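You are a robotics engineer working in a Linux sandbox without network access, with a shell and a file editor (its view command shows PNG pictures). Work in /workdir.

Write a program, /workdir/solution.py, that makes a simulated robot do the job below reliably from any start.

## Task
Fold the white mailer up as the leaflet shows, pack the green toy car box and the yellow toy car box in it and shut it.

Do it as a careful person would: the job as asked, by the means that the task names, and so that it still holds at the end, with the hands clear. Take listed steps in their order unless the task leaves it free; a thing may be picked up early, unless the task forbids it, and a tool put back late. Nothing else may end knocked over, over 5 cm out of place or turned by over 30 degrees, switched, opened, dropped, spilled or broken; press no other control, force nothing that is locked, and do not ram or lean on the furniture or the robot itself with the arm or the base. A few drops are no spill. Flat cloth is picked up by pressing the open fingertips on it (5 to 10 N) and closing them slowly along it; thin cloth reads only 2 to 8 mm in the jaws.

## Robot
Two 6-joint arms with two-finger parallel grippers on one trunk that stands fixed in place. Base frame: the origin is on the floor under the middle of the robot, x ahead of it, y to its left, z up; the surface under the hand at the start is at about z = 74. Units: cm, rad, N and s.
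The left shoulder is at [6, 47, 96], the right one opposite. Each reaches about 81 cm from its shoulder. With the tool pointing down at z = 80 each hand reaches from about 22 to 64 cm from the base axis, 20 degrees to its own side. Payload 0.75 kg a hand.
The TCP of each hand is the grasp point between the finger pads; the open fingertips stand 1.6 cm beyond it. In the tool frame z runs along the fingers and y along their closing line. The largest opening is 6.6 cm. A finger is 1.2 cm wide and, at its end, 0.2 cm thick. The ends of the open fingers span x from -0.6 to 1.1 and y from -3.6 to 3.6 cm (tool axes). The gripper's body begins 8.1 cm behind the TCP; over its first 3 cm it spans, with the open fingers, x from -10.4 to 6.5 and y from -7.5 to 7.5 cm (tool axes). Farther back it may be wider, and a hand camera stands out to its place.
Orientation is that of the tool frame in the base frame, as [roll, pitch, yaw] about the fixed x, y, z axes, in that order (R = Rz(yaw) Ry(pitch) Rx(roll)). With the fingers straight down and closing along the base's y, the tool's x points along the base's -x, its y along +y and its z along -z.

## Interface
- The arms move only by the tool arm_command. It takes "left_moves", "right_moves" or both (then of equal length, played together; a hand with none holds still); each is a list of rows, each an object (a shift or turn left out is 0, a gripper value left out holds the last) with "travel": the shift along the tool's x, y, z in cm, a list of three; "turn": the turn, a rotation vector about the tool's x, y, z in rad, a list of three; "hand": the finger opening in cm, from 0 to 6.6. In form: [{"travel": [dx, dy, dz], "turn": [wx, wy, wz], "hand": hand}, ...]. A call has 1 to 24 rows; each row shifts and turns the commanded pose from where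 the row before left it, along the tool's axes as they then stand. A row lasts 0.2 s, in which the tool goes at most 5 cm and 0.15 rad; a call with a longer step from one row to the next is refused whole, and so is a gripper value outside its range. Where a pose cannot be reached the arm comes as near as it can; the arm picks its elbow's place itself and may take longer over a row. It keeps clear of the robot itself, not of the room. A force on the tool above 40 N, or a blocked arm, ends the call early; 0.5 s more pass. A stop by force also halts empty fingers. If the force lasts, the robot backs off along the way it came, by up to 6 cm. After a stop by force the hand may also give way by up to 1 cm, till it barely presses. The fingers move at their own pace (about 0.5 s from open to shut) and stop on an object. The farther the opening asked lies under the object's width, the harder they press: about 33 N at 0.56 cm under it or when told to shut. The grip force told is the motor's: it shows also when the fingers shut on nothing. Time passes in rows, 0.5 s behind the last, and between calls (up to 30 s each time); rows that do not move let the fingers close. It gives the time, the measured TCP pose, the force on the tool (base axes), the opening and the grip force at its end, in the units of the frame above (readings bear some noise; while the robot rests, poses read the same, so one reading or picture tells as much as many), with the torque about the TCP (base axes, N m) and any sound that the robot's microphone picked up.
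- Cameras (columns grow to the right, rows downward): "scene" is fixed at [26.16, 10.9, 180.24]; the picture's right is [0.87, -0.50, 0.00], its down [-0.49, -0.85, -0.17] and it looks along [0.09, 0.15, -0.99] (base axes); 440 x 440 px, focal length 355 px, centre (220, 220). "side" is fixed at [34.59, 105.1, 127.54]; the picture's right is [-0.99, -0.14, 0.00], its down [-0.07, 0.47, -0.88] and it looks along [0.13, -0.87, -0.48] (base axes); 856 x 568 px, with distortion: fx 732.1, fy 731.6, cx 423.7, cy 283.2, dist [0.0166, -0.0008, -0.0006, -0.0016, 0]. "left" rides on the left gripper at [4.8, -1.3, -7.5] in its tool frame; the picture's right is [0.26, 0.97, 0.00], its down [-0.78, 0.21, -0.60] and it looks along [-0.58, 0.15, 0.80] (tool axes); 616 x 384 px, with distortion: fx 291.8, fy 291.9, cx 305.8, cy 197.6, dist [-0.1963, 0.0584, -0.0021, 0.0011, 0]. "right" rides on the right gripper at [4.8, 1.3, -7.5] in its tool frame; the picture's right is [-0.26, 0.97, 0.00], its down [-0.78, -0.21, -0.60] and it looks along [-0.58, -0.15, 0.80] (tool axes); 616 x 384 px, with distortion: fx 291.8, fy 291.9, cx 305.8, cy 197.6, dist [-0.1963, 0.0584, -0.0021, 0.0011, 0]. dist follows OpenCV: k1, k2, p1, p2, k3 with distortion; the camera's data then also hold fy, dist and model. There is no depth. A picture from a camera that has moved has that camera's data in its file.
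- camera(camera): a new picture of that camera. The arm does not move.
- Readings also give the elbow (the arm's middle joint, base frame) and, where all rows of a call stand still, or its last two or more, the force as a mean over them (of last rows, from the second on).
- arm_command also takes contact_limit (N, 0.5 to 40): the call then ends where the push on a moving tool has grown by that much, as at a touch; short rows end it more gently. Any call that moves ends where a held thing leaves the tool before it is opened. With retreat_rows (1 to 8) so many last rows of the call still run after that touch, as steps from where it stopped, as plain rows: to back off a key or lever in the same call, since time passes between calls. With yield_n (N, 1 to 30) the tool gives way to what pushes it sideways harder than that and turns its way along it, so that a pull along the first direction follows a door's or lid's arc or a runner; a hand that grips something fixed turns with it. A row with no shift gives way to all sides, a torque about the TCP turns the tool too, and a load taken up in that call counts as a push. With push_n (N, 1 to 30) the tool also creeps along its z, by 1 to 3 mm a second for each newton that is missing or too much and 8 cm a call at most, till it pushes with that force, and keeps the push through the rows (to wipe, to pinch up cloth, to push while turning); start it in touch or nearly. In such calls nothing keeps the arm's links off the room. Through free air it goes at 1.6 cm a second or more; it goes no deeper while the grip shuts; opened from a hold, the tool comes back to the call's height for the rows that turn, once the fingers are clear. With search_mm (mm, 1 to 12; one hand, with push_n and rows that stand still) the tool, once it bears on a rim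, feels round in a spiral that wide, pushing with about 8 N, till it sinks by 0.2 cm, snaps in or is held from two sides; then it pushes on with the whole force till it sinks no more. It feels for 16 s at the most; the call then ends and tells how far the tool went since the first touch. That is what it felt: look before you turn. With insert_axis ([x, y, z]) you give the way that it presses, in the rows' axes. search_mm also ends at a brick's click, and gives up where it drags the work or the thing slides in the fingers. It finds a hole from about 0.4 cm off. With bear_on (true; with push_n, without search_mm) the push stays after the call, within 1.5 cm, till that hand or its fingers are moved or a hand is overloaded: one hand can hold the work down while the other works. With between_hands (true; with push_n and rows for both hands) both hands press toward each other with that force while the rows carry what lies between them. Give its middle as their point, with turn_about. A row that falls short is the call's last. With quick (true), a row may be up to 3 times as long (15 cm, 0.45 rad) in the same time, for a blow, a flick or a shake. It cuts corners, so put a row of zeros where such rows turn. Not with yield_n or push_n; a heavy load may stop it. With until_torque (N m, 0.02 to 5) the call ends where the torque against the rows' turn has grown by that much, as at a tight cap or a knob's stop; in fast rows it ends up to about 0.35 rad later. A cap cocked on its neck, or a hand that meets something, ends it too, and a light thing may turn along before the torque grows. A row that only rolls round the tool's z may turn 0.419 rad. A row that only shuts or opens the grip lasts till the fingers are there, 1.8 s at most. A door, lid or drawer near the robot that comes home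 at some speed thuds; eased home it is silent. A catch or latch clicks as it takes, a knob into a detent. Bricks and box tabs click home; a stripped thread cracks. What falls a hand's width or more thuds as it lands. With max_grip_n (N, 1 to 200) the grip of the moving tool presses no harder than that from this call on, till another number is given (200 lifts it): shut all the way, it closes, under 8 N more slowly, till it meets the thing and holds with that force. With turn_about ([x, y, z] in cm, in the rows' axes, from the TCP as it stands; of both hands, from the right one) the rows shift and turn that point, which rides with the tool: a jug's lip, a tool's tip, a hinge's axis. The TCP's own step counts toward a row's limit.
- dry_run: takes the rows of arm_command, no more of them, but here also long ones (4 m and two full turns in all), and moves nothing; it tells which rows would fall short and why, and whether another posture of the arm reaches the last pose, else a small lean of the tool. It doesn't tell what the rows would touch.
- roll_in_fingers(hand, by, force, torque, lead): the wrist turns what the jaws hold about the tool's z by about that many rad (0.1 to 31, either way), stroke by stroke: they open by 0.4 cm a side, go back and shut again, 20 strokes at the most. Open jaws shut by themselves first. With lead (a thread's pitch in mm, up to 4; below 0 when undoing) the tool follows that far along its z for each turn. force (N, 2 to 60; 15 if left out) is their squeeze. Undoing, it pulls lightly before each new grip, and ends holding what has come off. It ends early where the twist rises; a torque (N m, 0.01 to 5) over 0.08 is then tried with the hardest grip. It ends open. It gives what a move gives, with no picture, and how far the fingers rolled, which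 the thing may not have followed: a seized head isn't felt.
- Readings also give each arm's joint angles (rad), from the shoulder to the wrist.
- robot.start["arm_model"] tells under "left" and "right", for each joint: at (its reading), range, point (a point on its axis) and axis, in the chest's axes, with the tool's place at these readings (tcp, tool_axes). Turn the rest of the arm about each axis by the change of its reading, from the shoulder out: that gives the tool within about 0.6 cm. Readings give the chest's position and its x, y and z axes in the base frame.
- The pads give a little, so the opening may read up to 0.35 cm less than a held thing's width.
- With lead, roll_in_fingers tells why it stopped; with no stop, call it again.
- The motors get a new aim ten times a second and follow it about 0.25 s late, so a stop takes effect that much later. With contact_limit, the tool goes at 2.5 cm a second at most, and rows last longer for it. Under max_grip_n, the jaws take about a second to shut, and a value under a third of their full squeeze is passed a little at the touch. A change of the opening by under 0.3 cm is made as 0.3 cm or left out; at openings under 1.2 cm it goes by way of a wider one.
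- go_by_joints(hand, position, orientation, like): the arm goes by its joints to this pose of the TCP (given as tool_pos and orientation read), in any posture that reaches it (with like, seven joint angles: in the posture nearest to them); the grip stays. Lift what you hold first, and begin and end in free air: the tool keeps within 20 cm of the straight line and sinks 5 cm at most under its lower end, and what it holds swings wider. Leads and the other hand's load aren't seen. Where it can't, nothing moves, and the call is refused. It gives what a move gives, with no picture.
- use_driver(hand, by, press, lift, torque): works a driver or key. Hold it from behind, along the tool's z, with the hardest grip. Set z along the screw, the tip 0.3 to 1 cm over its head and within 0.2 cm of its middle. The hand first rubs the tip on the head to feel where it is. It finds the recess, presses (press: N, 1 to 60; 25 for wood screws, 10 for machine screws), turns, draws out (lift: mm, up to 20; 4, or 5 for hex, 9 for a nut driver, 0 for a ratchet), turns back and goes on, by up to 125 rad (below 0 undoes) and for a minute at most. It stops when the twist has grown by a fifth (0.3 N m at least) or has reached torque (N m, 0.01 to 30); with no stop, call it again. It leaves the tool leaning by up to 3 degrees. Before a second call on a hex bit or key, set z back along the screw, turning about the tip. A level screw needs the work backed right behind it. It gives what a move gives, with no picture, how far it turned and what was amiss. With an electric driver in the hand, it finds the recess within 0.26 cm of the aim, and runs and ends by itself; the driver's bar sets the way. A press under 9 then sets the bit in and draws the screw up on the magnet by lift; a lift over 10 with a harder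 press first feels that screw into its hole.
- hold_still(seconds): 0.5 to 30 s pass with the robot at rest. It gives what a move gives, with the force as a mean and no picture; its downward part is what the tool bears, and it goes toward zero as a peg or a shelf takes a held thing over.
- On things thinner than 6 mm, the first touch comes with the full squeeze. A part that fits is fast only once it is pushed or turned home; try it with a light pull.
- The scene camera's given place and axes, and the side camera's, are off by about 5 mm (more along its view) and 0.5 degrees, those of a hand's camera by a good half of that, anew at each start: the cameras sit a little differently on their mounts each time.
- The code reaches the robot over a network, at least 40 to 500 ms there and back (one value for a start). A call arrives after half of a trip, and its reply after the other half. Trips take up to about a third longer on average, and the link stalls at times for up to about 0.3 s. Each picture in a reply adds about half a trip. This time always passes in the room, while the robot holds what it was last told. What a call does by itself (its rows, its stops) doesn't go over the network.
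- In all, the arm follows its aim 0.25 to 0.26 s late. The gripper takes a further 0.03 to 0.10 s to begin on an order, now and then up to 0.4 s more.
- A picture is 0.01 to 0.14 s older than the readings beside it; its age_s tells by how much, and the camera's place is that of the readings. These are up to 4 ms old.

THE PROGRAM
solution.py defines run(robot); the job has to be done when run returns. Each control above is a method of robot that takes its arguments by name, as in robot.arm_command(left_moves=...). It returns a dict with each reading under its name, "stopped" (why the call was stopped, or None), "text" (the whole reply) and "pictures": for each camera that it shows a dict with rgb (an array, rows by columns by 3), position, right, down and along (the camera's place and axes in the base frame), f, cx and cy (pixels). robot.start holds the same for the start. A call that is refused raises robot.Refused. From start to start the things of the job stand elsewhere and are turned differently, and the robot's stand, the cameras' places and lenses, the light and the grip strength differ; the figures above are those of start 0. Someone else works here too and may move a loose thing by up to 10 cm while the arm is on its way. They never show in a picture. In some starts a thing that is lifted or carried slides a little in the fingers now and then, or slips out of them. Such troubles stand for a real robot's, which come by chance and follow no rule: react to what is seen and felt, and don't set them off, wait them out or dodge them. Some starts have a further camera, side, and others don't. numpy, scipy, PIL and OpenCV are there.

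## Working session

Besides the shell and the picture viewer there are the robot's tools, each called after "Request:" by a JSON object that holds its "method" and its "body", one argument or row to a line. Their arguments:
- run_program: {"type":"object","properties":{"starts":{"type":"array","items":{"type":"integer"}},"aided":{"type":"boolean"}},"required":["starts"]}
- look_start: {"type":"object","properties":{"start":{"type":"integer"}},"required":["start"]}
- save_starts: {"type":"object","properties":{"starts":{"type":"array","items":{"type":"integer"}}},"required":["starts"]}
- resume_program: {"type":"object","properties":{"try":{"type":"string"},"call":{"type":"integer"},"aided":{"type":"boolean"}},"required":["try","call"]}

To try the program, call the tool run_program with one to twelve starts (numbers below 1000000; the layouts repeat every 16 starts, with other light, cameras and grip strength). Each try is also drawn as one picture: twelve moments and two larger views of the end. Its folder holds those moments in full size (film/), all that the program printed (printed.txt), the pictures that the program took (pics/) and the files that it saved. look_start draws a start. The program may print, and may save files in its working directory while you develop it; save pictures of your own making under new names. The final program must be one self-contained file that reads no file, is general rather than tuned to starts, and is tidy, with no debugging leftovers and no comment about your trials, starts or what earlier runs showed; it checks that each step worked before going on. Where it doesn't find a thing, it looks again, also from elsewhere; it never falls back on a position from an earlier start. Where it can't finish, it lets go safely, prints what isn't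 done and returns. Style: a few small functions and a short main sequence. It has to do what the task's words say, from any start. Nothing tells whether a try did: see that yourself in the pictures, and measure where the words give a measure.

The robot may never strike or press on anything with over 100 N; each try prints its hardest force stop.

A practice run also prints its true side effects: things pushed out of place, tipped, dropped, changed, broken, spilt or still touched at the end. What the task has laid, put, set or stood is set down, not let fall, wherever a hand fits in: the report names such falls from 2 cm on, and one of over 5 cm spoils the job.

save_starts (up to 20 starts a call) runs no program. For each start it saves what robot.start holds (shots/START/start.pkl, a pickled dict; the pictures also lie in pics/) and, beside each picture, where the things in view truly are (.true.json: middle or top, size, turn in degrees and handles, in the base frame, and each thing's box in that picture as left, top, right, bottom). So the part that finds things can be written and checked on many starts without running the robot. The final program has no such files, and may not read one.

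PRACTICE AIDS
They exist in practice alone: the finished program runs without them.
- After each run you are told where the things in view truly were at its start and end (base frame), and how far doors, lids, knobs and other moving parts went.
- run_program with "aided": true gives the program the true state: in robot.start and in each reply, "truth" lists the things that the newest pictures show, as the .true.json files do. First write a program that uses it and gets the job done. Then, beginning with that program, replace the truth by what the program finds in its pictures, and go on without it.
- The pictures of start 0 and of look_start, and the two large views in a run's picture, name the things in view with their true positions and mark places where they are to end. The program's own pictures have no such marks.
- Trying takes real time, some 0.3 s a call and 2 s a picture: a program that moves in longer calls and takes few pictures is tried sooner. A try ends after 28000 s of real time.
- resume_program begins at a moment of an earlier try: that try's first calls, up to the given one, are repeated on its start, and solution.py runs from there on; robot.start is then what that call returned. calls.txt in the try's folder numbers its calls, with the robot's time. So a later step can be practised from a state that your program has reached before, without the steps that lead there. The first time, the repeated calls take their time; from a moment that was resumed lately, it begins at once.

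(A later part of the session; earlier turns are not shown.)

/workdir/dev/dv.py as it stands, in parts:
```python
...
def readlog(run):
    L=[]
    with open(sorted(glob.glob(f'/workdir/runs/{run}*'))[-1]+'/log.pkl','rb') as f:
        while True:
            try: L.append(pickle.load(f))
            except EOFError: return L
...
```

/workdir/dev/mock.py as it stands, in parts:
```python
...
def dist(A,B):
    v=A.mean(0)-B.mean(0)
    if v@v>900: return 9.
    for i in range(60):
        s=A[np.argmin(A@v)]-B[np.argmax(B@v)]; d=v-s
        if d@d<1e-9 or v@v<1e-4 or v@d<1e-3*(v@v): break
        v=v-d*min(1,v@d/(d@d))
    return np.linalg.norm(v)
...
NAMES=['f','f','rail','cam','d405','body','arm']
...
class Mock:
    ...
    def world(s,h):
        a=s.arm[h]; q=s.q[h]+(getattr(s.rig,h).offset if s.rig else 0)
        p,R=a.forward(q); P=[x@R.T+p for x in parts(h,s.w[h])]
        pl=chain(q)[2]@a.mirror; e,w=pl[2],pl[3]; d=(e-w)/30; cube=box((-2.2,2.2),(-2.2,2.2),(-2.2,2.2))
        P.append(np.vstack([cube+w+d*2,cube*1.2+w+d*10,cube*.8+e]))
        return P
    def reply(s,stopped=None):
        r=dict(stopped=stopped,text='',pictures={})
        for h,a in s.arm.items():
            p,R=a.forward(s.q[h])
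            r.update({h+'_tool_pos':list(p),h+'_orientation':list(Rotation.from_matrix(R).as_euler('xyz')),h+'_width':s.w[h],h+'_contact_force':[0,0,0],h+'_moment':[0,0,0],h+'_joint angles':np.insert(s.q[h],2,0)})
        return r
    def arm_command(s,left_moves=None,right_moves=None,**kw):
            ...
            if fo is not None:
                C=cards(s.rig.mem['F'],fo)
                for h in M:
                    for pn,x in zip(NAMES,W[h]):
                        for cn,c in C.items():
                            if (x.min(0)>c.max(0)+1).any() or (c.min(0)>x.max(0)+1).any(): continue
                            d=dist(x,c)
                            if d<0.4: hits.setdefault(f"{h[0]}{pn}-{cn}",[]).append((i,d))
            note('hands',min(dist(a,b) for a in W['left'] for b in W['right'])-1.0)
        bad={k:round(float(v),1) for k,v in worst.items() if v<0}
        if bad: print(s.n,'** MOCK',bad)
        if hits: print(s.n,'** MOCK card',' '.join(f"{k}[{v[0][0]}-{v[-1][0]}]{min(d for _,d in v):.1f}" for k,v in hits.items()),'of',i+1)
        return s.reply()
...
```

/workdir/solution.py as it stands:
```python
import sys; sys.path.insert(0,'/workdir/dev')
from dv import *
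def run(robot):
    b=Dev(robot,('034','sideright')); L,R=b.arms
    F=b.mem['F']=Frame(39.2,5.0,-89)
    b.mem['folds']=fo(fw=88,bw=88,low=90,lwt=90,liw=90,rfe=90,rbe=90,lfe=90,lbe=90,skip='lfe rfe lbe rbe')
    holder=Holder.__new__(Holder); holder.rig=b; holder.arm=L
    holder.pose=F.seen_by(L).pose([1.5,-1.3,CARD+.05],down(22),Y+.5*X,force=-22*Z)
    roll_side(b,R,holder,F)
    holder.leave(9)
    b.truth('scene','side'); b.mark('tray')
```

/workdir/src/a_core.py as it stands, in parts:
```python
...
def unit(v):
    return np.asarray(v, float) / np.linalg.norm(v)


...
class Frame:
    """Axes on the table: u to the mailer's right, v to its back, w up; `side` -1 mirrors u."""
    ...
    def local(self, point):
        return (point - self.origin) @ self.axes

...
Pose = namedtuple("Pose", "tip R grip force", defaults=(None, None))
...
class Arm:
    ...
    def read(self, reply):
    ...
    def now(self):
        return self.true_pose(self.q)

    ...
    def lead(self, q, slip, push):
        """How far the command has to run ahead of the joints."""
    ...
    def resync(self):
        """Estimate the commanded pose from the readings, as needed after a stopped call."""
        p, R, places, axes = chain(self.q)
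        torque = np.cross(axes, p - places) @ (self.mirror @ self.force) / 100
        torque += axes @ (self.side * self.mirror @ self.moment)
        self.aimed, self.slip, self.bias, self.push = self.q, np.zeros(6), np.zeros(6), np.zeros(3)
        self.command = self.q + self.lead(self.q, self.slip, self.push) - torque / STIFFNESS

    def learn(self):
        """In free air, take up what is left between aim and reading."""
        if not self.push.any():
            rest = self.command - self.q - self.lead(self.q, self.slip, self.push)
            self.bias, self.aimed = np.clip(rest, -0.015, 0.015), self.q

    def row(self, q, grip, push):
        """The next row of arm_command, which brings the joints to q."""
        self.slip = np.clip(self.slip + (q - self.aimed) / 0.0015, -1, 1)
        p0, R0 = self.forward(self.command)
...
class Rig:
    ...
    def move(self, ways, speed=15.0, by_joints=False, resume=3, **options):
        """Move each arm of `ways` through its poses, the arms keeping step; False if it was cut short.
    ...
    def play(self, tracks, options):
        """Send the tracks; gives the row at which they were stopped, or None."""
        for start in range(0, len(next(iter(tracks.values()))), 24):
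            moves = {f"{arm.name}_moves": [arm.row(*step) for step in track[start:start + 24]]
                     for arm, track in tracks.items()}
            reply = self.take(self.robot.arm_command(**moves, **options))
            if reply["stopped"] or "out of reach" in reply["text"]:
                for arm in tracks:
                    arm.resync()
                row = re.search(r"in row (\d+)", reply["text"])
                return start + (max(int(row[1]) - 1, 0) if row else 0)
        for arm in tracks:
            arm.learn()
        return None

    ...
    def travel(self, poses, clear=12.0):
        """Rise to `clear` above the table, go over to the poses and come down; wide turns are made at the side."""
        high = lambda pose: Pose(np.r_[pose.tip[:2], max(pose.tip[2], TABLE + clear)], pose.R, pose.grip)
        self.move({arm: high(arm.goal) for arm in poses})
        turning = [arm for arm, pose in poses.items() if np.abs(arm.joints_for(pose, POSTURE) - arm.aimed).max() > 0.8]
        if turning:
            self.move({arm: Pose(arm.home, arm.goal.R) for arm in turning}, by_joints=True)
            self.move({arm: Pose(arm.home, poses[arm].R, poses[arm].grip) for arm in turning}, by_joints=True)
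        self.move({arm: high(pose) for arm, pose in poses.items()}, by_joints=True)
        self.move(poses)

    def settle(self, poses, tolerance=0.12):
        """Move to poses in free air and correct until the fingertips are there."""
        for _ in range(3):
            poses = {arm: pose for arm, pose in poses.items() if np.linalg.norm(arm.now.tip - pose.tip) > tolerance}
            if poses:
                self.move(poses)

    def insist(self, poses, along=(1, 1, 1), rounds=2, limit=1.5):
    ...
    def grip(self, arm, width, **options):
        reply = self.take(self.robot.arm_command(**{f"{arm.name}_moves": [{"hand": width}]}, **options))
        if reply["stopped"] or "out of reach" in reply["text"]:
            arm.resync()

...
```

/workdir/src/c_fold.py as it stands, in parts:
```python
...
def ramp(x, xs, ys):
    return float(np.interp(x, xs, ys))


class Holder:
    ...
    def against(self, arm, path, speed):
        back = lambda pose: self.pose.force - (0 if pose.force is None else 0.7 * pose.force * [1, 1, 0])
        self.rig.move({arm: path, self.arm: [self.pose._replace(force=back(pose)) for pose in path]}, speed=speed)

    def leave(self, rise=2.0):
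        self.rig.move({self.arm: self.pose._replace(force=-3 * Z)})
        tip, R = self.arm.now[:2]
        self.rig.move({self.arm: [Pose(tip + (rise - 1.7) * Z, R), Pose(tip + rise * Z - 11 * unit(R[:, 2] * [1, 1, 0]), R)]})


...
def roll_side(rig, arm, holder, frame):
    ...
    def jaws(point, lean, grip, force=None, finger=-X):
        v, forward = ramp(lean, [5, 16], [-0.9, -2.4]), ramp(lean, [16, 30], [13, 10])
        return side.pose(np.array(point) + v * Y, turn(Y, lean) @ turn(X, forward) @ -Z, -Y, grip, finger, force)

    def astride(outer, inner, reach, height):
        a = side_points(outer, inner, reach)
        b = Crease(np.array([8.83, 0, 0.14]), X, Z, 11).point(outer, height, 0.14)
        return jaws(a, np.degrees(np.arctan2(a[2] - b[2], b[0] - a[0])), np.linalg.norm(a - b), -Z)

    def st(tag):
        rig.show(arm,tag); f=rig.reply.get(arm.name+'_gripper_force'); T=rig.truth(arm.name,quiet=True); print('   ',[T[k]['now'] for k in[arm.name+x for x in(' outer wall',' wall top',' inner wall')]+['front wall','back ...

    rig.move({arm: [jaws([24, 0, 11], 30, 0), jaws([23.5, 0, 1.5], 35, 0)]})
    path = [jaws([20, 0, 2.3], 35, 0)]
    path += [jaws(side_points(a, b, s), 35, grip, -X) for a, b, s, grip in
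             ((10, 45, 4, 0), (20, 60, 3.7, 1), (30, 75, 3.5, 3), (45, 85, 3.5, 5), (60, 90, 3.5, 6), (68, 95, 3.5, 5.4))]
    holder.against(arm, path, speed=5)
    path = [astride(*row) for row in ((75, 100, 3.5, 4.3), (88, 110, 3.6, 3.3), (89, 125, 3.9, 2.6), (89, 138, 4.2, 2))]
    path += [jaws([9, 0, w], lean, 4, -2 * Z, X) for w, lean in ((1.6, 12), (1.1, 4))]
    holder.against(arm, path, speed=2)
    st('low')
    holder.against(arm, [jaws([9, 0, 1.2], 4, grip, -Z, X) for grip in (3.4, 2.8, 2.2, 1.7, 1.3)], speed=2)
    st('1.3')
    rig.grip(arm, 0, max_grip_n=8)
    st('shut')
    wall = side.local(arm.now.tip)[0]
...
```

Request:
{"method": "resume_program", "body": {
  "try": "034_start14",
  "call": 258,
  "aided": true
}}

```text
start 14: the program ran to its end; ended at 512 s after 29 calls; force stops 2, the hardest at 40 N; side effects: swap mailer right side is still touched; swap mailer right inner is still touched; swap mailer flap is still touched; picture: runs/035_start14/film.png
truly, at the start (base frame, cm): white mailer middle [32.3, 14.4, 74.1], turned -96.0 degrees; green toy car box middle [49.6, 42.4, 74.9], turned -28.0 degrees; white mailer inside top [32.7, 14.4, 74.3], turned -96.0 degrees; yellow toy car box middle [38.9, -11.4, 74.9], turned 20.0 degrees; white mailer right inner wall middle [30.2, -4.1, 74.1], turned to 0.0 degrees (shut 90.0, open 0.0); white mailer right wall top middle [30.6, -0.8, 74.1], turned to 0.0 degrees (shut 90.0, open 0.0); white mailer right back ear middle [39.3, 2.7, 74.1], turned to 0.0 degrees (shut 90.0, open 0.0); white mailer right outer wall middle [31.0, 2.6, 74.1], turned to -0.0 degrees (shut 90.0, open 0.0); white mailer right lid wing middle [47.8, 2.7, 74.1], turned to 0.0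 degrees (shut 90.0, open 0.0); white mailer right front ear middle [22.8, 4.6, 74.1], turned to -0.0 degrees (shut 90.0, open 0.0); white mailer back wall middle [40.7, 13.5, 74.1], turned to -0.0 degrees (shut 90.0, open 0.0); white mailer lid middle [48.9, 12.6, 74.1], turned to -0.0 degrees (shut 90.0, open 0.0); white mailer front wall middle [23.9, 15.4, 74.1], turned to 0.0 degrees (shut 90.0, open 0.0); white mailer left inner wall middle [34.4, 32.9, 74.1], turned to 0.0 degrees (shut 90.0, open 0.0); white mailer left wall top middle [34.0, 29.6, 74.1], turned to 0.0 degrees (shut 90.0, open 0.0); white mailer left back ear middle [41.8, 24.3, 74.1], turned to 0.0 degrees (shut 90.0, open 0.0)
truly, at the end (base frame, cm): white mailer middle [38.3, 3.5, 74.8], turned -90.0 degrees; green toy car box middle [49.6, 42.4, 74.9], turned -28.0 degrees; white mailer inside top [38.7, 3.5, 75.0], turned -90.0 degrees; yellow toy car box middle [27.0, -24.1, 74.9], turned 0.0 degrees; white mailer right wall top middle [38.3, -4.7, 81.5], turned to 80.3 degrees (shut 90.0, open 0.0); white mailer right inner wall middle [38.3, -4.5, 78.5], turned to 100.0 degrees (shut 90.0, open 0.0); white mailer right front ear middle [35.2, -4.8, 78.3], turned to 89.5 degrees (shut 90.0, open 0.0); white mailer right outer wall middle [38.3, -5.2, 78.4], turned to 89.7 degrees (shut 90.0, open 0.0); white mailer right back ear middle [41.3, -4.9, 78.2], turned to 89.5 degrees (shut 90.0, open 0.0); white mailer left lid wing middle [44.0, 14.0, 85.6], turned to 0.9 degrees (shut 90.0, open 0.0); white mailer right lid wing middle [43.9, -5.8, 86.7], turned to -1.0 degrees (shut 90.0, open 0.0); white mailer left wall top middle [38.4, 12.3, 80.5], turned to 79.9 degrees (shut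 90.0, open 0.0); white mailer front wall middle [32.9, 3.7, 77.9], turned to 89.3 degrees (shut 90.0, open 0.0); white mailer back wall middle [43.8, 3.6, 77.8], turned to 89.3 degrees (shut 90.0, open 0.0); white mailer left outer wall middle [38.4, 12.5, 77.4], turned to 89.6 degrees (shut 90.0, open 0.0); white mailer left inner wall middle [38.4, 11.8, 77.6], turned to 99.3 degrees (shut 90.0, open 0.0)
truly, parts that move: white mailer right inner wall turns from 90 (shut) to 0 (open) degrees: 0 at the start, 0 to 109.8 on the way, 100 at the end; white mailer right wall top turns from 90 (shut) to 0 (open) degrees: 0 at the start, 0 to 98.1 on the way, 80.3 at the end; white mailer right back ear turns from 90 (shut) to 0 (open) degrees: 0 at the start, 0 to 94.3 on the way, 89.5 at the end; white mailer right outer wall turns from 90 (shut) to 0 (open) degrees: -0 at the start, -0 to 89.9 on the way, 89.7 at the end; white mailer right lid wing turns from 90 (shut) to 0 (open) degrees: 0 at the start, -1 to 0 on the way, -1 at the end; white mailer right front ear turns from 90 (shut) to 0 (open) degrees: -0 at the start, -0 to 97.4 on the way, 89.5 at the end; white mailer back wall turns from 90 (shut) to 0 (open) degrees: -0 at the start, -0 to 89.3 on the way, 89.3 at the end; white mailer lid turns from 90 (shut) to 0 (open) degrees: -0 at the start, -0 to 0.1 on the way, 0 at the end
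261 low r tip [8.13 1.13 2.3 ] F [14. -3. 13.] w 4.0
    [88.9, 98.1, 56.0, 88.1, 87.9] 1.0
263 1.3 r tip [8.33 0.32 2.42] F [-11.  12.  -1.] w 1.82
    [88.9, 84.0, 82.6, 88.1, 87.2] 20.2
265 shut r tip [8.27 0.67 2.49] F [-6.  7.  1.] w 1.56
    [89.1, 76.0, 94.7, 88.1, 87.0] 7.9
267 >> ['stopped in row 7 (right hand): the force on the tool passed its limit at 40 N (the readings are from after the']
267 drag r tip [8.7  1.19 2.57] F [ 5. -3. -0.] w 1.43
    [89.9, 70.4, 109.7, 88.1, 86.3] 3.8
269 >> ['heard: click, click']
271 open r tip [ 9.72 -1.98  4.88] F [ -1.   3. -11.] w 2.68
    [89.6, 80.9, 99.2, 89.2, 89.0] 3.2
277 press r tip [ 8.6  -0.89  5.06] F [ 6. -1.  4.] w 0.94
    [89.7, 81.0, 99.4, 89.3, 89.1] 19.9
279 press r tip [ 8.42 -1.6   4.8 ] F [5. 2. 3.] w 0.96
    [89.6, 81.0, 99.4, 89.3, 89.2] 20.4
281 >> ['stopped in row 10 (right hand): the force on the tool passed its limit at 40 N (the readings are from after th']
281 end r tip [ 8.9  -3.72  5.76] F [ 7. -5.  0.] w 0.91
    [89.7, 80.3, 100.0, 89.3, 89.2] 33.2
286  T [38.3, 3.5, 74.8] -91.0 3 bw:89 fw:89 liw:99 llw:1 low:90 lwt:80 rbe:90 rfe:90 riw:100 rlw:-1 row:90 rwt:80
MARK tray call 287
```

```bash
cd /workdir && ls runs/035_start14/film && python3 - <<'E'
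import sys; sys.path.insert(0,'/workdir/dev')
from mock import *
st=pickle.load(open('runs/034_start14/state/sideright.pkl','rb')); M=Mock(st['start'],st); M.rig=type('R',(),M.arm)
F=Frame(39.2,5.0,-89)
for l in readlog('035'):
    if l['kind']=='arm_command':
        for h in M.arm: M.arm[h].read(l['r']); M.q[h]=M.arm[h].q; M.w[h]=M.arm[h].width
        A,B=M.world('left'),M.world('right')
        d=sorted((round(dist(a,b),1),i,j) for a,i in zip(A,NAMES) for b,j in zip(B,NAMES))
        print(l['n'],[(float(x),i,j) for x,i,j in d[:2]],F.local(M.arm['left'].now.tip),l['r']['left_contact_force'],l['r']['right_contact_force'])
E
```

```text
00_385s.png
01_407s.png
02_407s.png
03_429s.png
04_453s.png
05_453s.png
06_477s.png
07_477s.png
08_504s.png
09_511s.png
10_511s.png
11_512s.png
259 [(9.0, 'arm', 'arm'), (9.0, 'arm', 'body')] [-1.79 -1.56  0.4 ] [-4.0, 3.9, 28.4] [0.2, 0.5, 2.5]
260 [(6.3, 'rail', 'f'), (7.8, 'f', 'f')] [-1.78 -1.57  0.4 ] [-2.7, 3.2, 23.8] [-2.9, -4.2, 2.8]
261 [(0.0, 'rail', 'rail'), (2.4, 'rail', 'f')] [-1.84 -1.45  0.39] [-0.7, 2.9, 27.2] [-2.9, -14.4, 13.4]
263 [(0.3, 'rail', 'rail'), (3.7, 'rail', 'f')] [-1.68 -1.64  0.39] [-2.7, 2.2, 26.4] [11.8, 11.2, -1.0]
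265 [(0.4, 'rail', 'rail'), (3.9, 'rail', 'f')] [-1.68 -1.64  0.39] [-1.4, 1.7, 25.3] [7.2, 5.8, 1.2]
267 [(0.0, 'rail', 'rail'), (3.5, 'f', 'rail')] [-1.81 -1.4   0.45] [-1.4, 2.7, 3.7] [-3.2, -4.9, -0.1]
269 [(0.0, 'rail', 'rail'), (3.6, 'f', 'rail')] [-1.81 -1.37  0.4 ] [-5.7, 8.2, 26.9] [4.0, -0.8, 15.5]
270 [(0.1, 'rail', 'rail'), (3.6, 'rail', 'f')] [-1.82 -1.37  0.4 ] [-4.6, 7.8, 26.5] [1.4, -6.4, 17.6]
271 [(1.6, 'rail', 'rail'), (3.5, 'rail', 'f')] [-1.48 -1.56  0.54] [-4.9, 7.3, 26.2] [3.3, 0.8, -10.6]
273 [(1.4, 'rail', 'rail'), (3.3, 'd405', 'rail')] [-1.22 -1.56  0.76] [-7.4, 6.6, 25.9] [6.8, 6.5, -3.5]
274 [(1.5, 'rail', 'rail'), (3.2, 'd405', 'rail')] [-1.23 -1.48  0.79] [-6.3, 8.0, 32.8] [-0.2, -2.2, -9.1]
275 [(1.5, 'rail', 'rail'), (3.2, 'd405', 'rail')] [-1.22 -1.42  0.83] [-5.7, 8.5, 31.7] [-1.0, -4.3, -14.5]
276 [(1.5, 'rail', 'rail'), (3.2, 'd405', 'rail')] [-1.25 -1.42  0.87] [-5.9, 6.7, 30.3] [-0.5, -4.8, -14.3]
277 [(1.2, 'rail', 'rail'), (3.5, 'd405', 'rail')] [-1.32 -1.25  0.58] [-2.0, 3.1, 20.1] [-0.8, -5.9, 3.8]
279 [(1.1, 'rail', 'rail'), (3.6, 'd405', 'rail')] [-1.39 -1.22  0.48] [-2.1, 1.6, 21.0] [1.9, -4.7, 3.4]
281 [(2.3, 'rail', 'rail'), (3.3, 'd405', 'rail')] [-0.6  -2.    0.92] [0.3, -0.5, 1.2] [-4.2, -7.8, 0.1]
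283 [(2.1, 'rail', 'rail'), (2.5, 'd405', 'rail')] [ 0.02 -1.4   2.01] [-0.2, 1.0, -4.4] [-2.7, -5.5, 0.4]
284 [(9.0, 'arm', 'arm'), (9.0, 'arm', 'body')] [-9.74 -1.43 13.77] [4.7, -4.6, -0.4] [-3.9, -4.8, 0.8]
```

View /workdir/runs/035_start14/film.png

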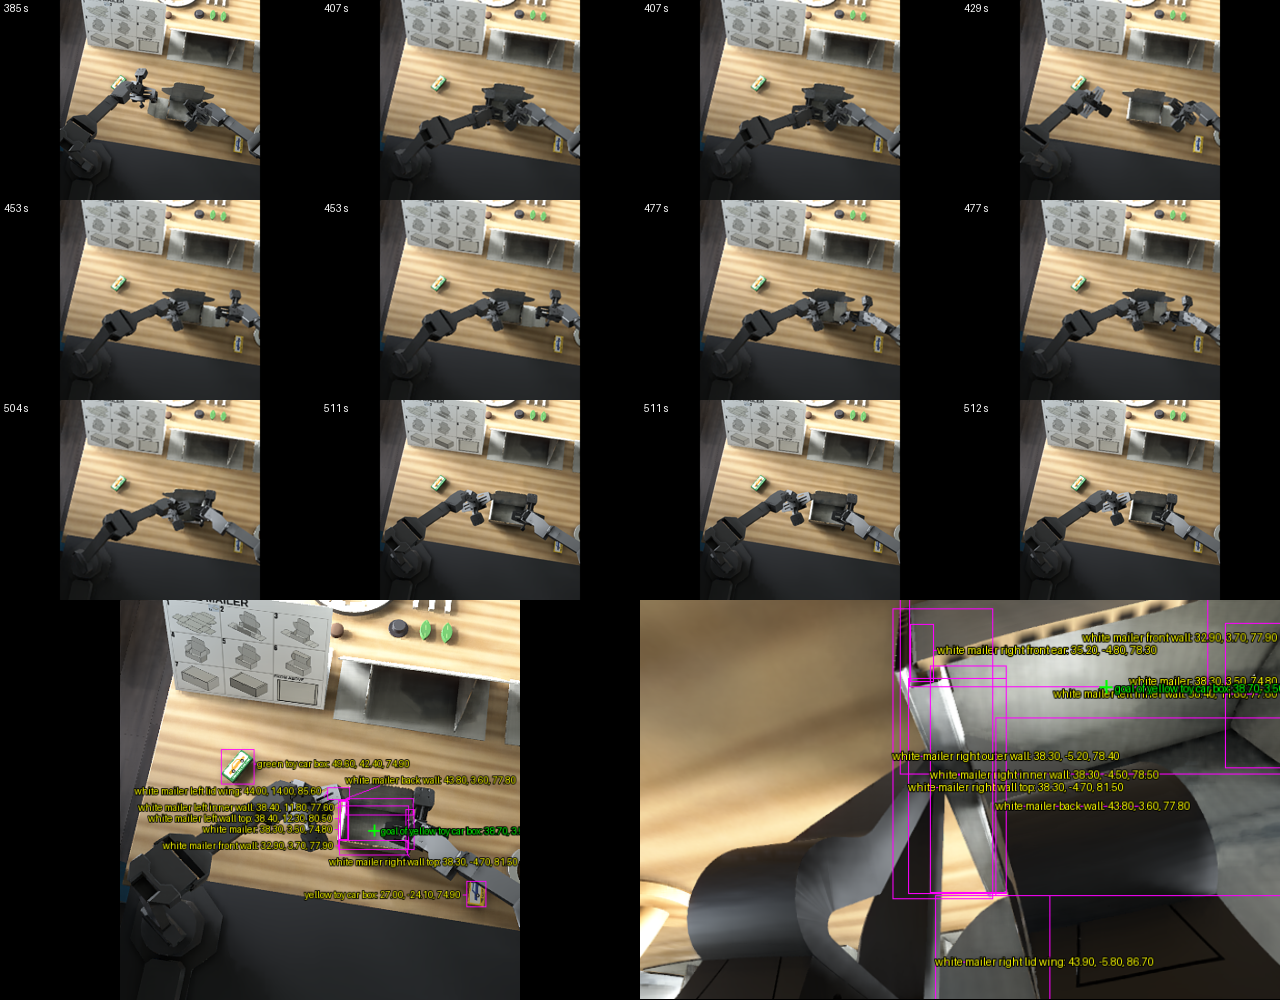

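```bash
cd /workdir
python3 - <<'E'
s=open('dev/mock.py').read()
s=s.replace("for b in W['right'])-1.0)","for b in W['right'])-2.0)").replace("r.update({h+'_tool_pos'","r.update({h+'_gripper_force':0,h+'_tool_pos'")
open('dev/mock.py','w').write(s)
s=open('src/a_core.py').read()
s=s.replace('''        for arm in tracks:
            arm.learn()
        return None''','''        return None''')
s=s.replace('''        if not self.push.any():
            rest = self.command - self.q - self.lead(self.q, self.slip, self.push)
            self.bias, self.aimed = np.clip(rest, -0.015, 0.015), self.q
''','''        rest = self.command - self.q - self.lead(self.q, self.slip, self.push)
        if np.abs(rest).max() > 0.03:
            self.resync()
        else:
            self.bias, self.aimed = rest, self.q
''')
s=s.replace('''        self.move({arm: high(pose) for arm, pose in poses.items()}, by_joints=True)
        self.move(poses)
''','''        self.move({arm: high(pose) for arm, pose in poses.items()}, by_joints=True)
        for arm in poses:
            arm.learn()
        self.move(poses)
        self.settle(poses, 0.25)
''')
s=s.replace('''            if poses:
                self.move(poses)
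''','''            if not poses:
                break
            for arm in poses:
                arm.learn()
            self.move(poses)
''')
open('src/a_core.py','w').write(s)
s=open('src/c_fold.py').read()
s=s.replace('''        self.rig.move({self.arm: [Pose(tip + (rise - 1.7) * Z, R), Pose(tip + rise * Z - 11 * unit(R[:, 2] * [1, 1, 0]), R)]})''',
'''        self.rig.move({self.arm: [Pose(tip + 0.3 * Z - (rise - 2) * R[:, 2], R), Pose(tip + rise * Z - 12 * unit(R[:, 2] * [1, 1, 0]), R)]})''')
s=s.replace("v, forward = ramp(lean, [5, 16], [-0.9, -2.4]), ramp(lean, [16, 30], [13, 10])","v, forward = ramp(lean, [5, 16], [-0.9, -2.4]), ramp(lean, [5, 16, 30], [16, 13, 10])")
i=s.index("    path = [astride(*row)")
s=s[:i]+'''    holder.against(arm, [astride(*row) for row in ((75, 100, 3.5, 4.3), (88, 110, 3.6, 3.3), (89, 125, 3.9, 2.6))], speed=3)
    st('125')
    holder.leave(9.5)
    st('left')
    rig.move({arm: [astride(89, 138, 4.2, 2)] + [jaws([9, 0, w], lean, 4, -2 * Z, X) for w, lean in ((1.6, 12), (1.1, 4))]}, speed=2)
    st('low')
    rig.move({arm: [jaws([9, 0, 1.2], 4, grip, -Z, X) for grip in (3.4, 2.8, 2.2, 1.7, 1.3)]}, speed=2)
    st('1.3')
    rig.grip(arm, 0, max_grip_n=8)
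    st('shut')
    wall = side.local(arm.now.tip)[0]
    rig.move({arm: [jaws([wall, 0, w], lean, 0, -f * Z)._replace(grip=None) for w, lean, f in ((1.1, 4, 12), (0.8, 1, 20), (0.5, -3, 20))]}, speed=1)
    st('drag')
    rig.move({arm: jaws([wall, 0, 0.7], 2, 0, -2 * Z)._replace(grip=None)}, speed=2)
    wall = side.local(arm.now.tip)[0]
    rig.grip(arm, 2.8, max_grip_n=200)
    over = lambda w, grip=0.35, force=None: jaws([wall - 0.15, -1.2, w], 2, grip, force, 0 * X)
    rig.move({arm: [over(3.5, 2.8), over(7.8, 2.8), over(7.3)]}, speed=8)
    rig.settle({arm: over(7.3)})
    st('open')
    for k in range(2):
        rig.move({arm: [over(6.5), over(6.35, force=-20 * Z)]}, speed=2)
        st('press')
        rig.move({arm: [over(6.4, force=-2 * Z), over(7.3)]}, speed=2)
    rig.move({arm: jaws([wall + 9, -2, 10], 2, 0)}, speed=8)
    st('end')
'''
open('src/c_fold.py','w').write(s)
E
sed -i '/holder.leave(9)/d' solution.py; python3 dev/mock.py | grep -i 'mock\|fail\|error'
```

```text
266 ** MOCK card rd405-l[5-9]0.2 rd405-rwg[6-9]0.1 of 10
268 ** MOCK card rd405-l[0-4]0.1 rd405-rwg[0-4]0.1 rd405-t[3-4]0.4 rf-fw[4-4]0.4 of 5
270 ** MOCK card rf-fw[0-0]0.3 rd405-l[0-0]0.1 rd405-t[0-0]0.4 rd405-rwg[0-0]0.1 of 1
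272 ** MOCK card rf-fw[0-6]0.1 rd405-l[0-6]0.1 rd405-t[0-2]0.4 rd405-rwg[0-6]0.1 of 7
274 ** MOCK card rf-fw[0-3]0.1 rd405-l[0-3]0.1 rd405-rwg[0-3]0.1 of 4
275 ** MOCK card rd405-l[0-0]0.1 rd405-rwg[0-0]0.1 of 1
mock done 288 calls 111 rows
```

```bash
cd /workdir && sed -i 's/ramp(lean, \[5, 16\], \[-0.9, -2.4\])/ramp(lean, [5, 16], [-0.6, -2.4])/; s/jaws(\[wall - 0.15, -1.2, w\]/jaws([wall - 0.15, -1.3, w]/' src/c_fold.py
```

```text
(no output)
```

Request:
{"method": "resume_program", "body": {
  "try": "034_start14",
  "call": 258,
  "aided": true
}}

```text
start 14: the program ran to its end; ended at 514 s after 33 calls; force stops 0; side effects: none; picture: runs/036_start14/film.png
truly, at the start (base frame, cm): white mailer middle [32.3, 14.4, 74.1], turned -96.0 degrees; green toy car box middle [49.6, 42.4, 74.9], turned -28.0 degrees; white mailer inside top [32.7, 14.4, 74.3], turned -96.0 degrees; yellow toy car box middle [38.9, -11.4, 74.9], turned 20.0 degrees; white mailer right inner wall middle [30.2, -4.1, 74.1], turned to 0.0 degrees (shut 90.0, open 0.0); white mailer right wall top middle [30.6, -0.8, 74.1], turned to 0.0 degrees (shut 90.0, open 0.0); white mailer right back ear middle [39.3, 2.7, 74.1], turned to 0.0 degrees (shut 90.0, open 0.0); white mailer right outer wall middle [31.0, 2.6, 74.1], turned to -0.0 degrees (shut 90.0, open 0.0); white mailer right lid wing middle [47.8, 2.7, 74.1], turned to 0.0 degrees (shut 90.0, open 0.0); white mailer right front ear middle [22.8, 4.6, 74.1], turned to -0.0 degrees (shut 90.0, open 0.0); white mailer back wall middle [40.7, 13.5, 74.1], turned to -0.0 degrees (shut 90.0, open 0.0); white mailer lid middle [48.9, 12.6, 74.1], turned to -0.0 degrees (shut 90.0, open 0.0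); white mailer front wall middle [23.9, 15.4, 74.1], turned to 0.0 degrees (shut 90.0, open 0.0); white mailer left inner wall middle [34.4, 32.9, 74.1], turned to 0.0 degrees (shut 90.0, open 0.0); white mailer left wall top middle [34.0, 29.6, 74.1], turned to 0.0 degrees (shut 90.0, open 0.0); white mailer left back ear middle [41.8, 24.3, 74.1], turned to 0.0 degrees (shut 90.0, open 0.0)
truly, at the end (base frame, cm): white mailer middle [39.6, 5.2, 74.1], turned -88.0 degrees; green toy car box middle [49.6, 42.4, 74.9], turned -28.0 degrees; white mailer inside top [40.0, 5.2, 74.3], turned -88.0 degrees; yellow toy car box middle [27.0, -24.1, 74.9], turned 0.0 degrees; white mailer left wall top middle [39.3, 13.7, 80.3], turned to 79.8 degrees (shut 90.0, open 0.0); white mailer left lid wing middle [45.1, 15.3, 85.5], turned to 0.9 degrees (shut 90.0, open 0.0); white mailer left outer wall middle [39.3, 14.0, 77.2], turned to 89.6 degrees (shut 90.0, open 0.0); white mailer left inner wall middle [39.3, 13.3, 77.4], turned to 99.4 degrees (shut 90.0, open 0.0); white mailer left front ear middle [36.2, 13.6, 77.2], turned to 89.5 degrees (shut 90.0, open 0.0); white mailer right wall top middle [40.0, -3.3, 80.4], turned to 70.0 degrees (shut 90.0, open 0.0); white mailer left back ear middle [42.4, 13.8, 77.1], turned to 89.5 degrees (shut 90.0, open 0.0); white mailer right lid wing middle [45.9, -4.5, 85.5], turned to -0.1 degrees (shut 90.0, open 0.0); white mailer right front ear middle [36.8, -3.4, 77.2], turned to 89.5 degrees (shut 90.0, open 0.0); white mailer right outer wall middle [40.0, -3.6, 77.2], turned to 89.7 degrees (shut 90.0, open 0.0); white mailer right inner wall middle [39.9, -2.9, 77.5], turned to 107.1 degrees (shut 90.0, open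 0.0); white mailer right back ear middle [43.1, -3.2, 77.1], turned to 89.5 degrees (shut 90.0, open 0.0)
truly, parts that move: white mailer right inner wall turns from 90 (shut) to 0 (open) degrees: 0 at the start, 0 to 107.6 on the way, 107.1 at the end; white mailer right wall top turns from 90 (shut) to 0 (open) degrees: 0 at the start, 0 to 98.2 on the way, 70 at the end; white mailer right back ear turns from 90 (shut) to 0 (open) degrees: 0 at the start, 0 to 94.3 on the way, 89.5 at the end; white mailer right outer wall turns from 90 (shut) to 0 (open) degrees: -0 at the start, -0 to 90.4 on the way, 89.7 at the end; white mailer right lid wing turns from 90 (shut) to 0 (open) degrees: 0 at the start, -0.1 to 0 on the way, -0.1 at the end; white mailer right front ear turns from 90 (shut) to 0 (open) degrees: -0 at the start, -0 to 97.4 on the way, 89.5 at the end; white mailer back wall turns from 90 (shut) to 0 (open) degrees: -0 at the start, -0 to 88 on the way, 88 at the end; white mailer lid turns from 90 (shut) to 0 (open) degrees: -0 at the start, -0 to -0 on the way, 0 at the end
261 125 r tip [ 7.07 -2.28  3.83] F [ 4. -2.  4.] w 4.37
    [90.2, 88.5, 32.5, 88.1, 87.9] 0.4
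264 left r tip [ 7.07 -2.22  3.82] F [ 3. -2.  4.] w 4.37
    [90.3, 88.8, 32.1, 88.1] 0.6
266 low r tip [ 6.89 -0.99  1.17] F [ 6. -5.  4.] w 3.98
    [88.8, 98.2, 51.9, 88.2, 88.0] 0.9
268 1.3 r tip [ 8.39 -1.7   1.28] F [-7.  4. -2.] w 1.3
    [89.6, 70.2, 105.2, 88.2] 12.5
270 shut r tip [ 8.41 -1.79  1.28] F [-6.  3.  0.] w 1.27
    [89.6, 70.0, 105.6, 88.2] 6.3
272 drag r tip [ 8.41 -1.77  0.48] F [ 6. -2. 20.] w 1.25
    [89.8, 69.6, 107.6, 85.8, 88.0] 6.3
279 open r tip [ 8.27 -2.54  7.49] F [ 4. -1. -2.] w 0.44
    [89.7, 69.7, 107.5, 87.1] 0.0
281 press r tip [ 8.5  -2.51  6.66] F [-1.  2. 23.] w 0.42
    [89.7, 69.7, 107.5, 87.5] 0.0
284 press r tip [ 8.45 -2.47  6.73] F [-3.  4. 24.] w 0.42
    [89.7, 70.2, 106.9, 87.7] 0.0
287 end r tip [17.51 -3.24 10.11] F [-5.  4. -2.] w 0.0
    [89.7, 70.0, 107.1] 25.6
290  T [39.6, 5.2, 74.1] -88.0  lbe:90 lfe:90 liw:99 llw:1 low:90 lwt:80 rbe:90 rfe:90 riw:107 row:90 rwt:70
MARK tray call 291
```

```bash
cd /workdir && python3 - <<'E'
s=open('src/c_fold.py').read()
s=s.replace('''[jaws([9, 0, w], lean, 4, -2 * Z, X) for w, lean in ((1.6, 12), (1.1, 4))]''','''[jaws([9, 0, w], lean, 4, -2 * Z, X) for w, lean in ((1.6, 12), (1.1, 2))]''')
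s=s.replace('''[jaws([9, 0, 1.2], 4, grip, -Z, X) for grip in (3.4, 2.8, 2.2, 1.7, 1.3)]}, speed=2)
    st('1.3')
''','''[jaws([9, 0, 1.15], lean, grip, None, X) for lean, grip in ((-1, 3.4), (-4, 2.8), (-2, 2.2), (0, 1.7), (2, 1.3))]}, speed=2)
    st('1.3')
    rig.move({arm: jaws([8.5, 0, 1.2], 4, 0)})
    rig.grip(arm, 0)
    st('hard')
''')
s=s.replace("((1.1, 4, 12), (0.8, 1, 20), (0.5, -3, 20))","((1.1, 4, 12), (0.8, 1, 18), (0.5, -3, 18))")
open('src/c_fold.py','w').write(s)
E
python3 dev/mock.py | grep -i 'hands\|fail\|error\|done'
```

```text
mock done 291 calls 113 rows
```

Request:
{"method": "resume_program", "body": {
  "try": "034_start14",
  "call": 258,
  "aided": true
}}

```text
start 14: the program ran to its end; ended at 518 s after 37 calls; force stops 0; side effects: none; picture: runs/037_start14/film.png
truly, at the start (base frame, cm): white mailer middle [32.3, 14.4, 74.1], turned -96.0 degrees; green toy car box middle [49.6, 42.4, 74.9], turned -28.0 degrees; white mailer inside top [32.7, 14.4, 74.3], turned -96.0 degrees; yellow toy car box middle [38.9, -11.4, 74.9], turned 20.0 degrees; white mailer right inner wall middle [30.2, -4.1, 74.1], turned to 0.0 degrees (shut 90.0, open 0.0); white mailer right wall top middle [30.6, -0.8, 74.1], turned to 0.0 degrees (shut 90.0, open 0.0); white mailer right back ear middle [39.3, 2.7, 74.1], turned to 0.0 degrees (shut 90.0, open 0.0); white mailer right outer wall middle [31.0, 2.6, 74.1], turned to -0.0 degrees (shut 90.0, open 0.0); white mailer right lid wing middle [47.8, 2.7, 74.1], turned to 0.0 degrees (shut 90.0, open 0.0); white mailer right front ear middle [22.8, 4.6, 74.1], turned to -0.0 degrees (shut 90.0, open 0.0); white mailer back wall middle [40.7, 13.5, 74.1],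 turned to -0.0 degrees (shut 90.0, open 0.0); white mailer lid middle [48.9, 12.6, 74.1], turned to -0.0 degrees (shut 90.0, open 0.0); white mailer front wall middle [23.9, 15.4, 74.1], turned to 0.0 degrees (shut 90.0, open 0.0); white mailer left inner wall middle [34.4, 32.9, 74.1], turned to 0.0 degrees (shut 90.0, open 0.0); white mailer left wall top middle [34.0, 29.6, 74.1], turned to 0.0 degrees (shut 90.0, open 0.0); white mailer left back ear middle [41.8, 24.3, 74.1], turned to 0.0 degrees (shut 90.0, open 0.0)
truly, at the end (base frame, cm): white mailer middle [40.2, 5.0, 74.1], turned -89.0 degrees; green toy car box middle [49.6, 42.4, 74.9], turned -28.0 degrees; white mailer inside top [40.6, 5.0, 74.3], turned -89.0 degrees; yellow toy car box middle [27.0, -24.1, 74.9], turned 0.0 degrees; white mailer left wall top middle [40.0, 13.5, 80.3], turned to 79.9 degrees (shut 90.0, open 0.0); white mailer left lid wing middle [45.6, 15.0, 85.5], turned to 0.9 degrees (shut 90.0, open 0.0); white mailer left outer wall middle [40.0, 13.8, 77.2], turned to 89.6 degrees (shut 90.0, open 0.0); white mailer left front ear middle [36.9, 13.4, 77.1], turned to 89.5 degrees (shut 90.0, open 0.0); white mailer left inner wall middle [40.0, 13.1, 77.4], turned to 99.4 degrees (shut 90.0, open 0.0); white mailer right wall top middle [40.4, -3.6, 80.3], turned to 86.0 degrees (shut 90.0, open 0.0); white mailer left back ear middle [43.1, 13.5, 77.1], turned to 89.5 degrees (shut 90.0, open 0.0); white mailer right lid wing middle [46.0, -4.9, 85.5], turned to 0.0 degrees (shut 90.0, open 0.0); white mailer right front ear middle [37.3, -3.6, 77.1], turned to 89.5 degrees (shut 90.0, open 0.0); white mailer right outer wall middle [40.4, -3.9, 77.2], turned to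 89.5 degrees (shut 90.0, open 0.0); white mailer right inner wall middle [40.4, -3.2, 77.3], turned to 93.3 degrees (shut 90.0, open 0.0); white mailer right back ear middle [43.4, -3.5, 77.1], turned to 89.5 degrees (shut 90.0, open 0.0)
truly, parts that move: white mailer right inner wall turns from 90 (shut) to 0 (open) degrees: 0 at the start, 0 to 107.2 on the way, 93.3 at the end; white mailer right wall top turns from 90 (shut) to 0 (open) degrees: 0 at the start, 0 to 98.2 on the way, 86 at the end; white mailer right back ear turns from 90 (shut) to 0 (open) degrees: 0 at the start, 0 to 94.3 on the way, 89.5 at the end; white mailer right outer wall turns from 90 (shut) to 0 (open) degrees: -0 at the start, -0 to 90.5 on the way, 89.5 at the end; white mailer right lid wing turns from 90 (shut) to 0 (open) degrees: 0 at the start, 0 to 0 on the way, 0 at the end; white mailer right front ear turns from 90 (shut) to 0 (open) degrees: -0 at the start, -0 to 97.4 on the way, 89.5 at the end; white mailer back wall turns from 90 (shut) to 0 (open) degrees: -0 at the start, -0 to 88 on the way, 87.8 at the end; white mailer lid turns from 90 (shut) to 0 (open) degrees: -0 at the start, -0 to -0 on the way, 0 at the end
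261 125 r tip [ 7.14 -2.3   3.8 ] F [ 4. -3.  3.] w 4.21
    [90.5, 87.8, 35.1, 88.1, 87.9] 1.1
264 left r tip [ 7.16 -2.24  3.78] F [ 5. -3.  4.] w 4.21
    [90.4, 89.3, 33.8, 88.1] 0.6
266 low r tip [ 6.84 -1.02  1.08] F [ 5. -4.  3.] w 3.98
    [88.8, 98.2, 52.2, 88.1, 88.0] 0.4
268 >> ['stopped in row 5 (right hand): the held thing left the tool; the commanded pose is now the measured one']
269 1.3 r tip [ 8.44 -1.57  1.28] F [ 6. -5.  4.] w 1.17
    [89.7, 69.6, 107.2, 88.1] 4.4
272 hard r tip [ 8.77 -1.77  1.3 ] F [-7.  4. -2.] w 0.83
    [89.8, 74.1, 106.1, 87.8] 22.8
274 shut r tip [ 8.61 -1.81  1.3 ] F [-7.  4. -1.] w 0.83
    [89.8, 74.1, 106.1, 87.8] 22.4
276 drag r tip [ 8.58 -1.85  1.16] F [ 9. -4. 26.] w 0.83
    [90.3, 77.7, 102.7, 87.2, 87.8] 22.8
283 open r tip [ 8.29 -2.93  7.57] F [ 4. -2. -0.] w 0.26
    [89.6, 78.3, 100.9, 87.4] 0.1
285 >> ['heard: click, click']
285 press r tip [ 8.34 -2.9   6.65] F [-4.  4. 23.] w 0.26
    [89.6, 80.8, 98.4, 89.2] 0.1
288 press r tip [ 8.26 -2.94  6.65] F [-2.  3. 20.] w 0.26
    [89.6, 85.8, 94.5, 89.3] 0.0
291 end r tip [17.53 -3.64 10.04] F [-6.  4. -3.] w 0.0
    [89.5, 86.0, 93.3] 26.0
294  T [40.2, 5.0, 74.1] -89.0  lbe:90 lfe:90 liw:99 llw:1 low:90 lwt:80 rbe:90 rfe:90 riw:93 row:90 rwt:86
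MARK tray call 295
```

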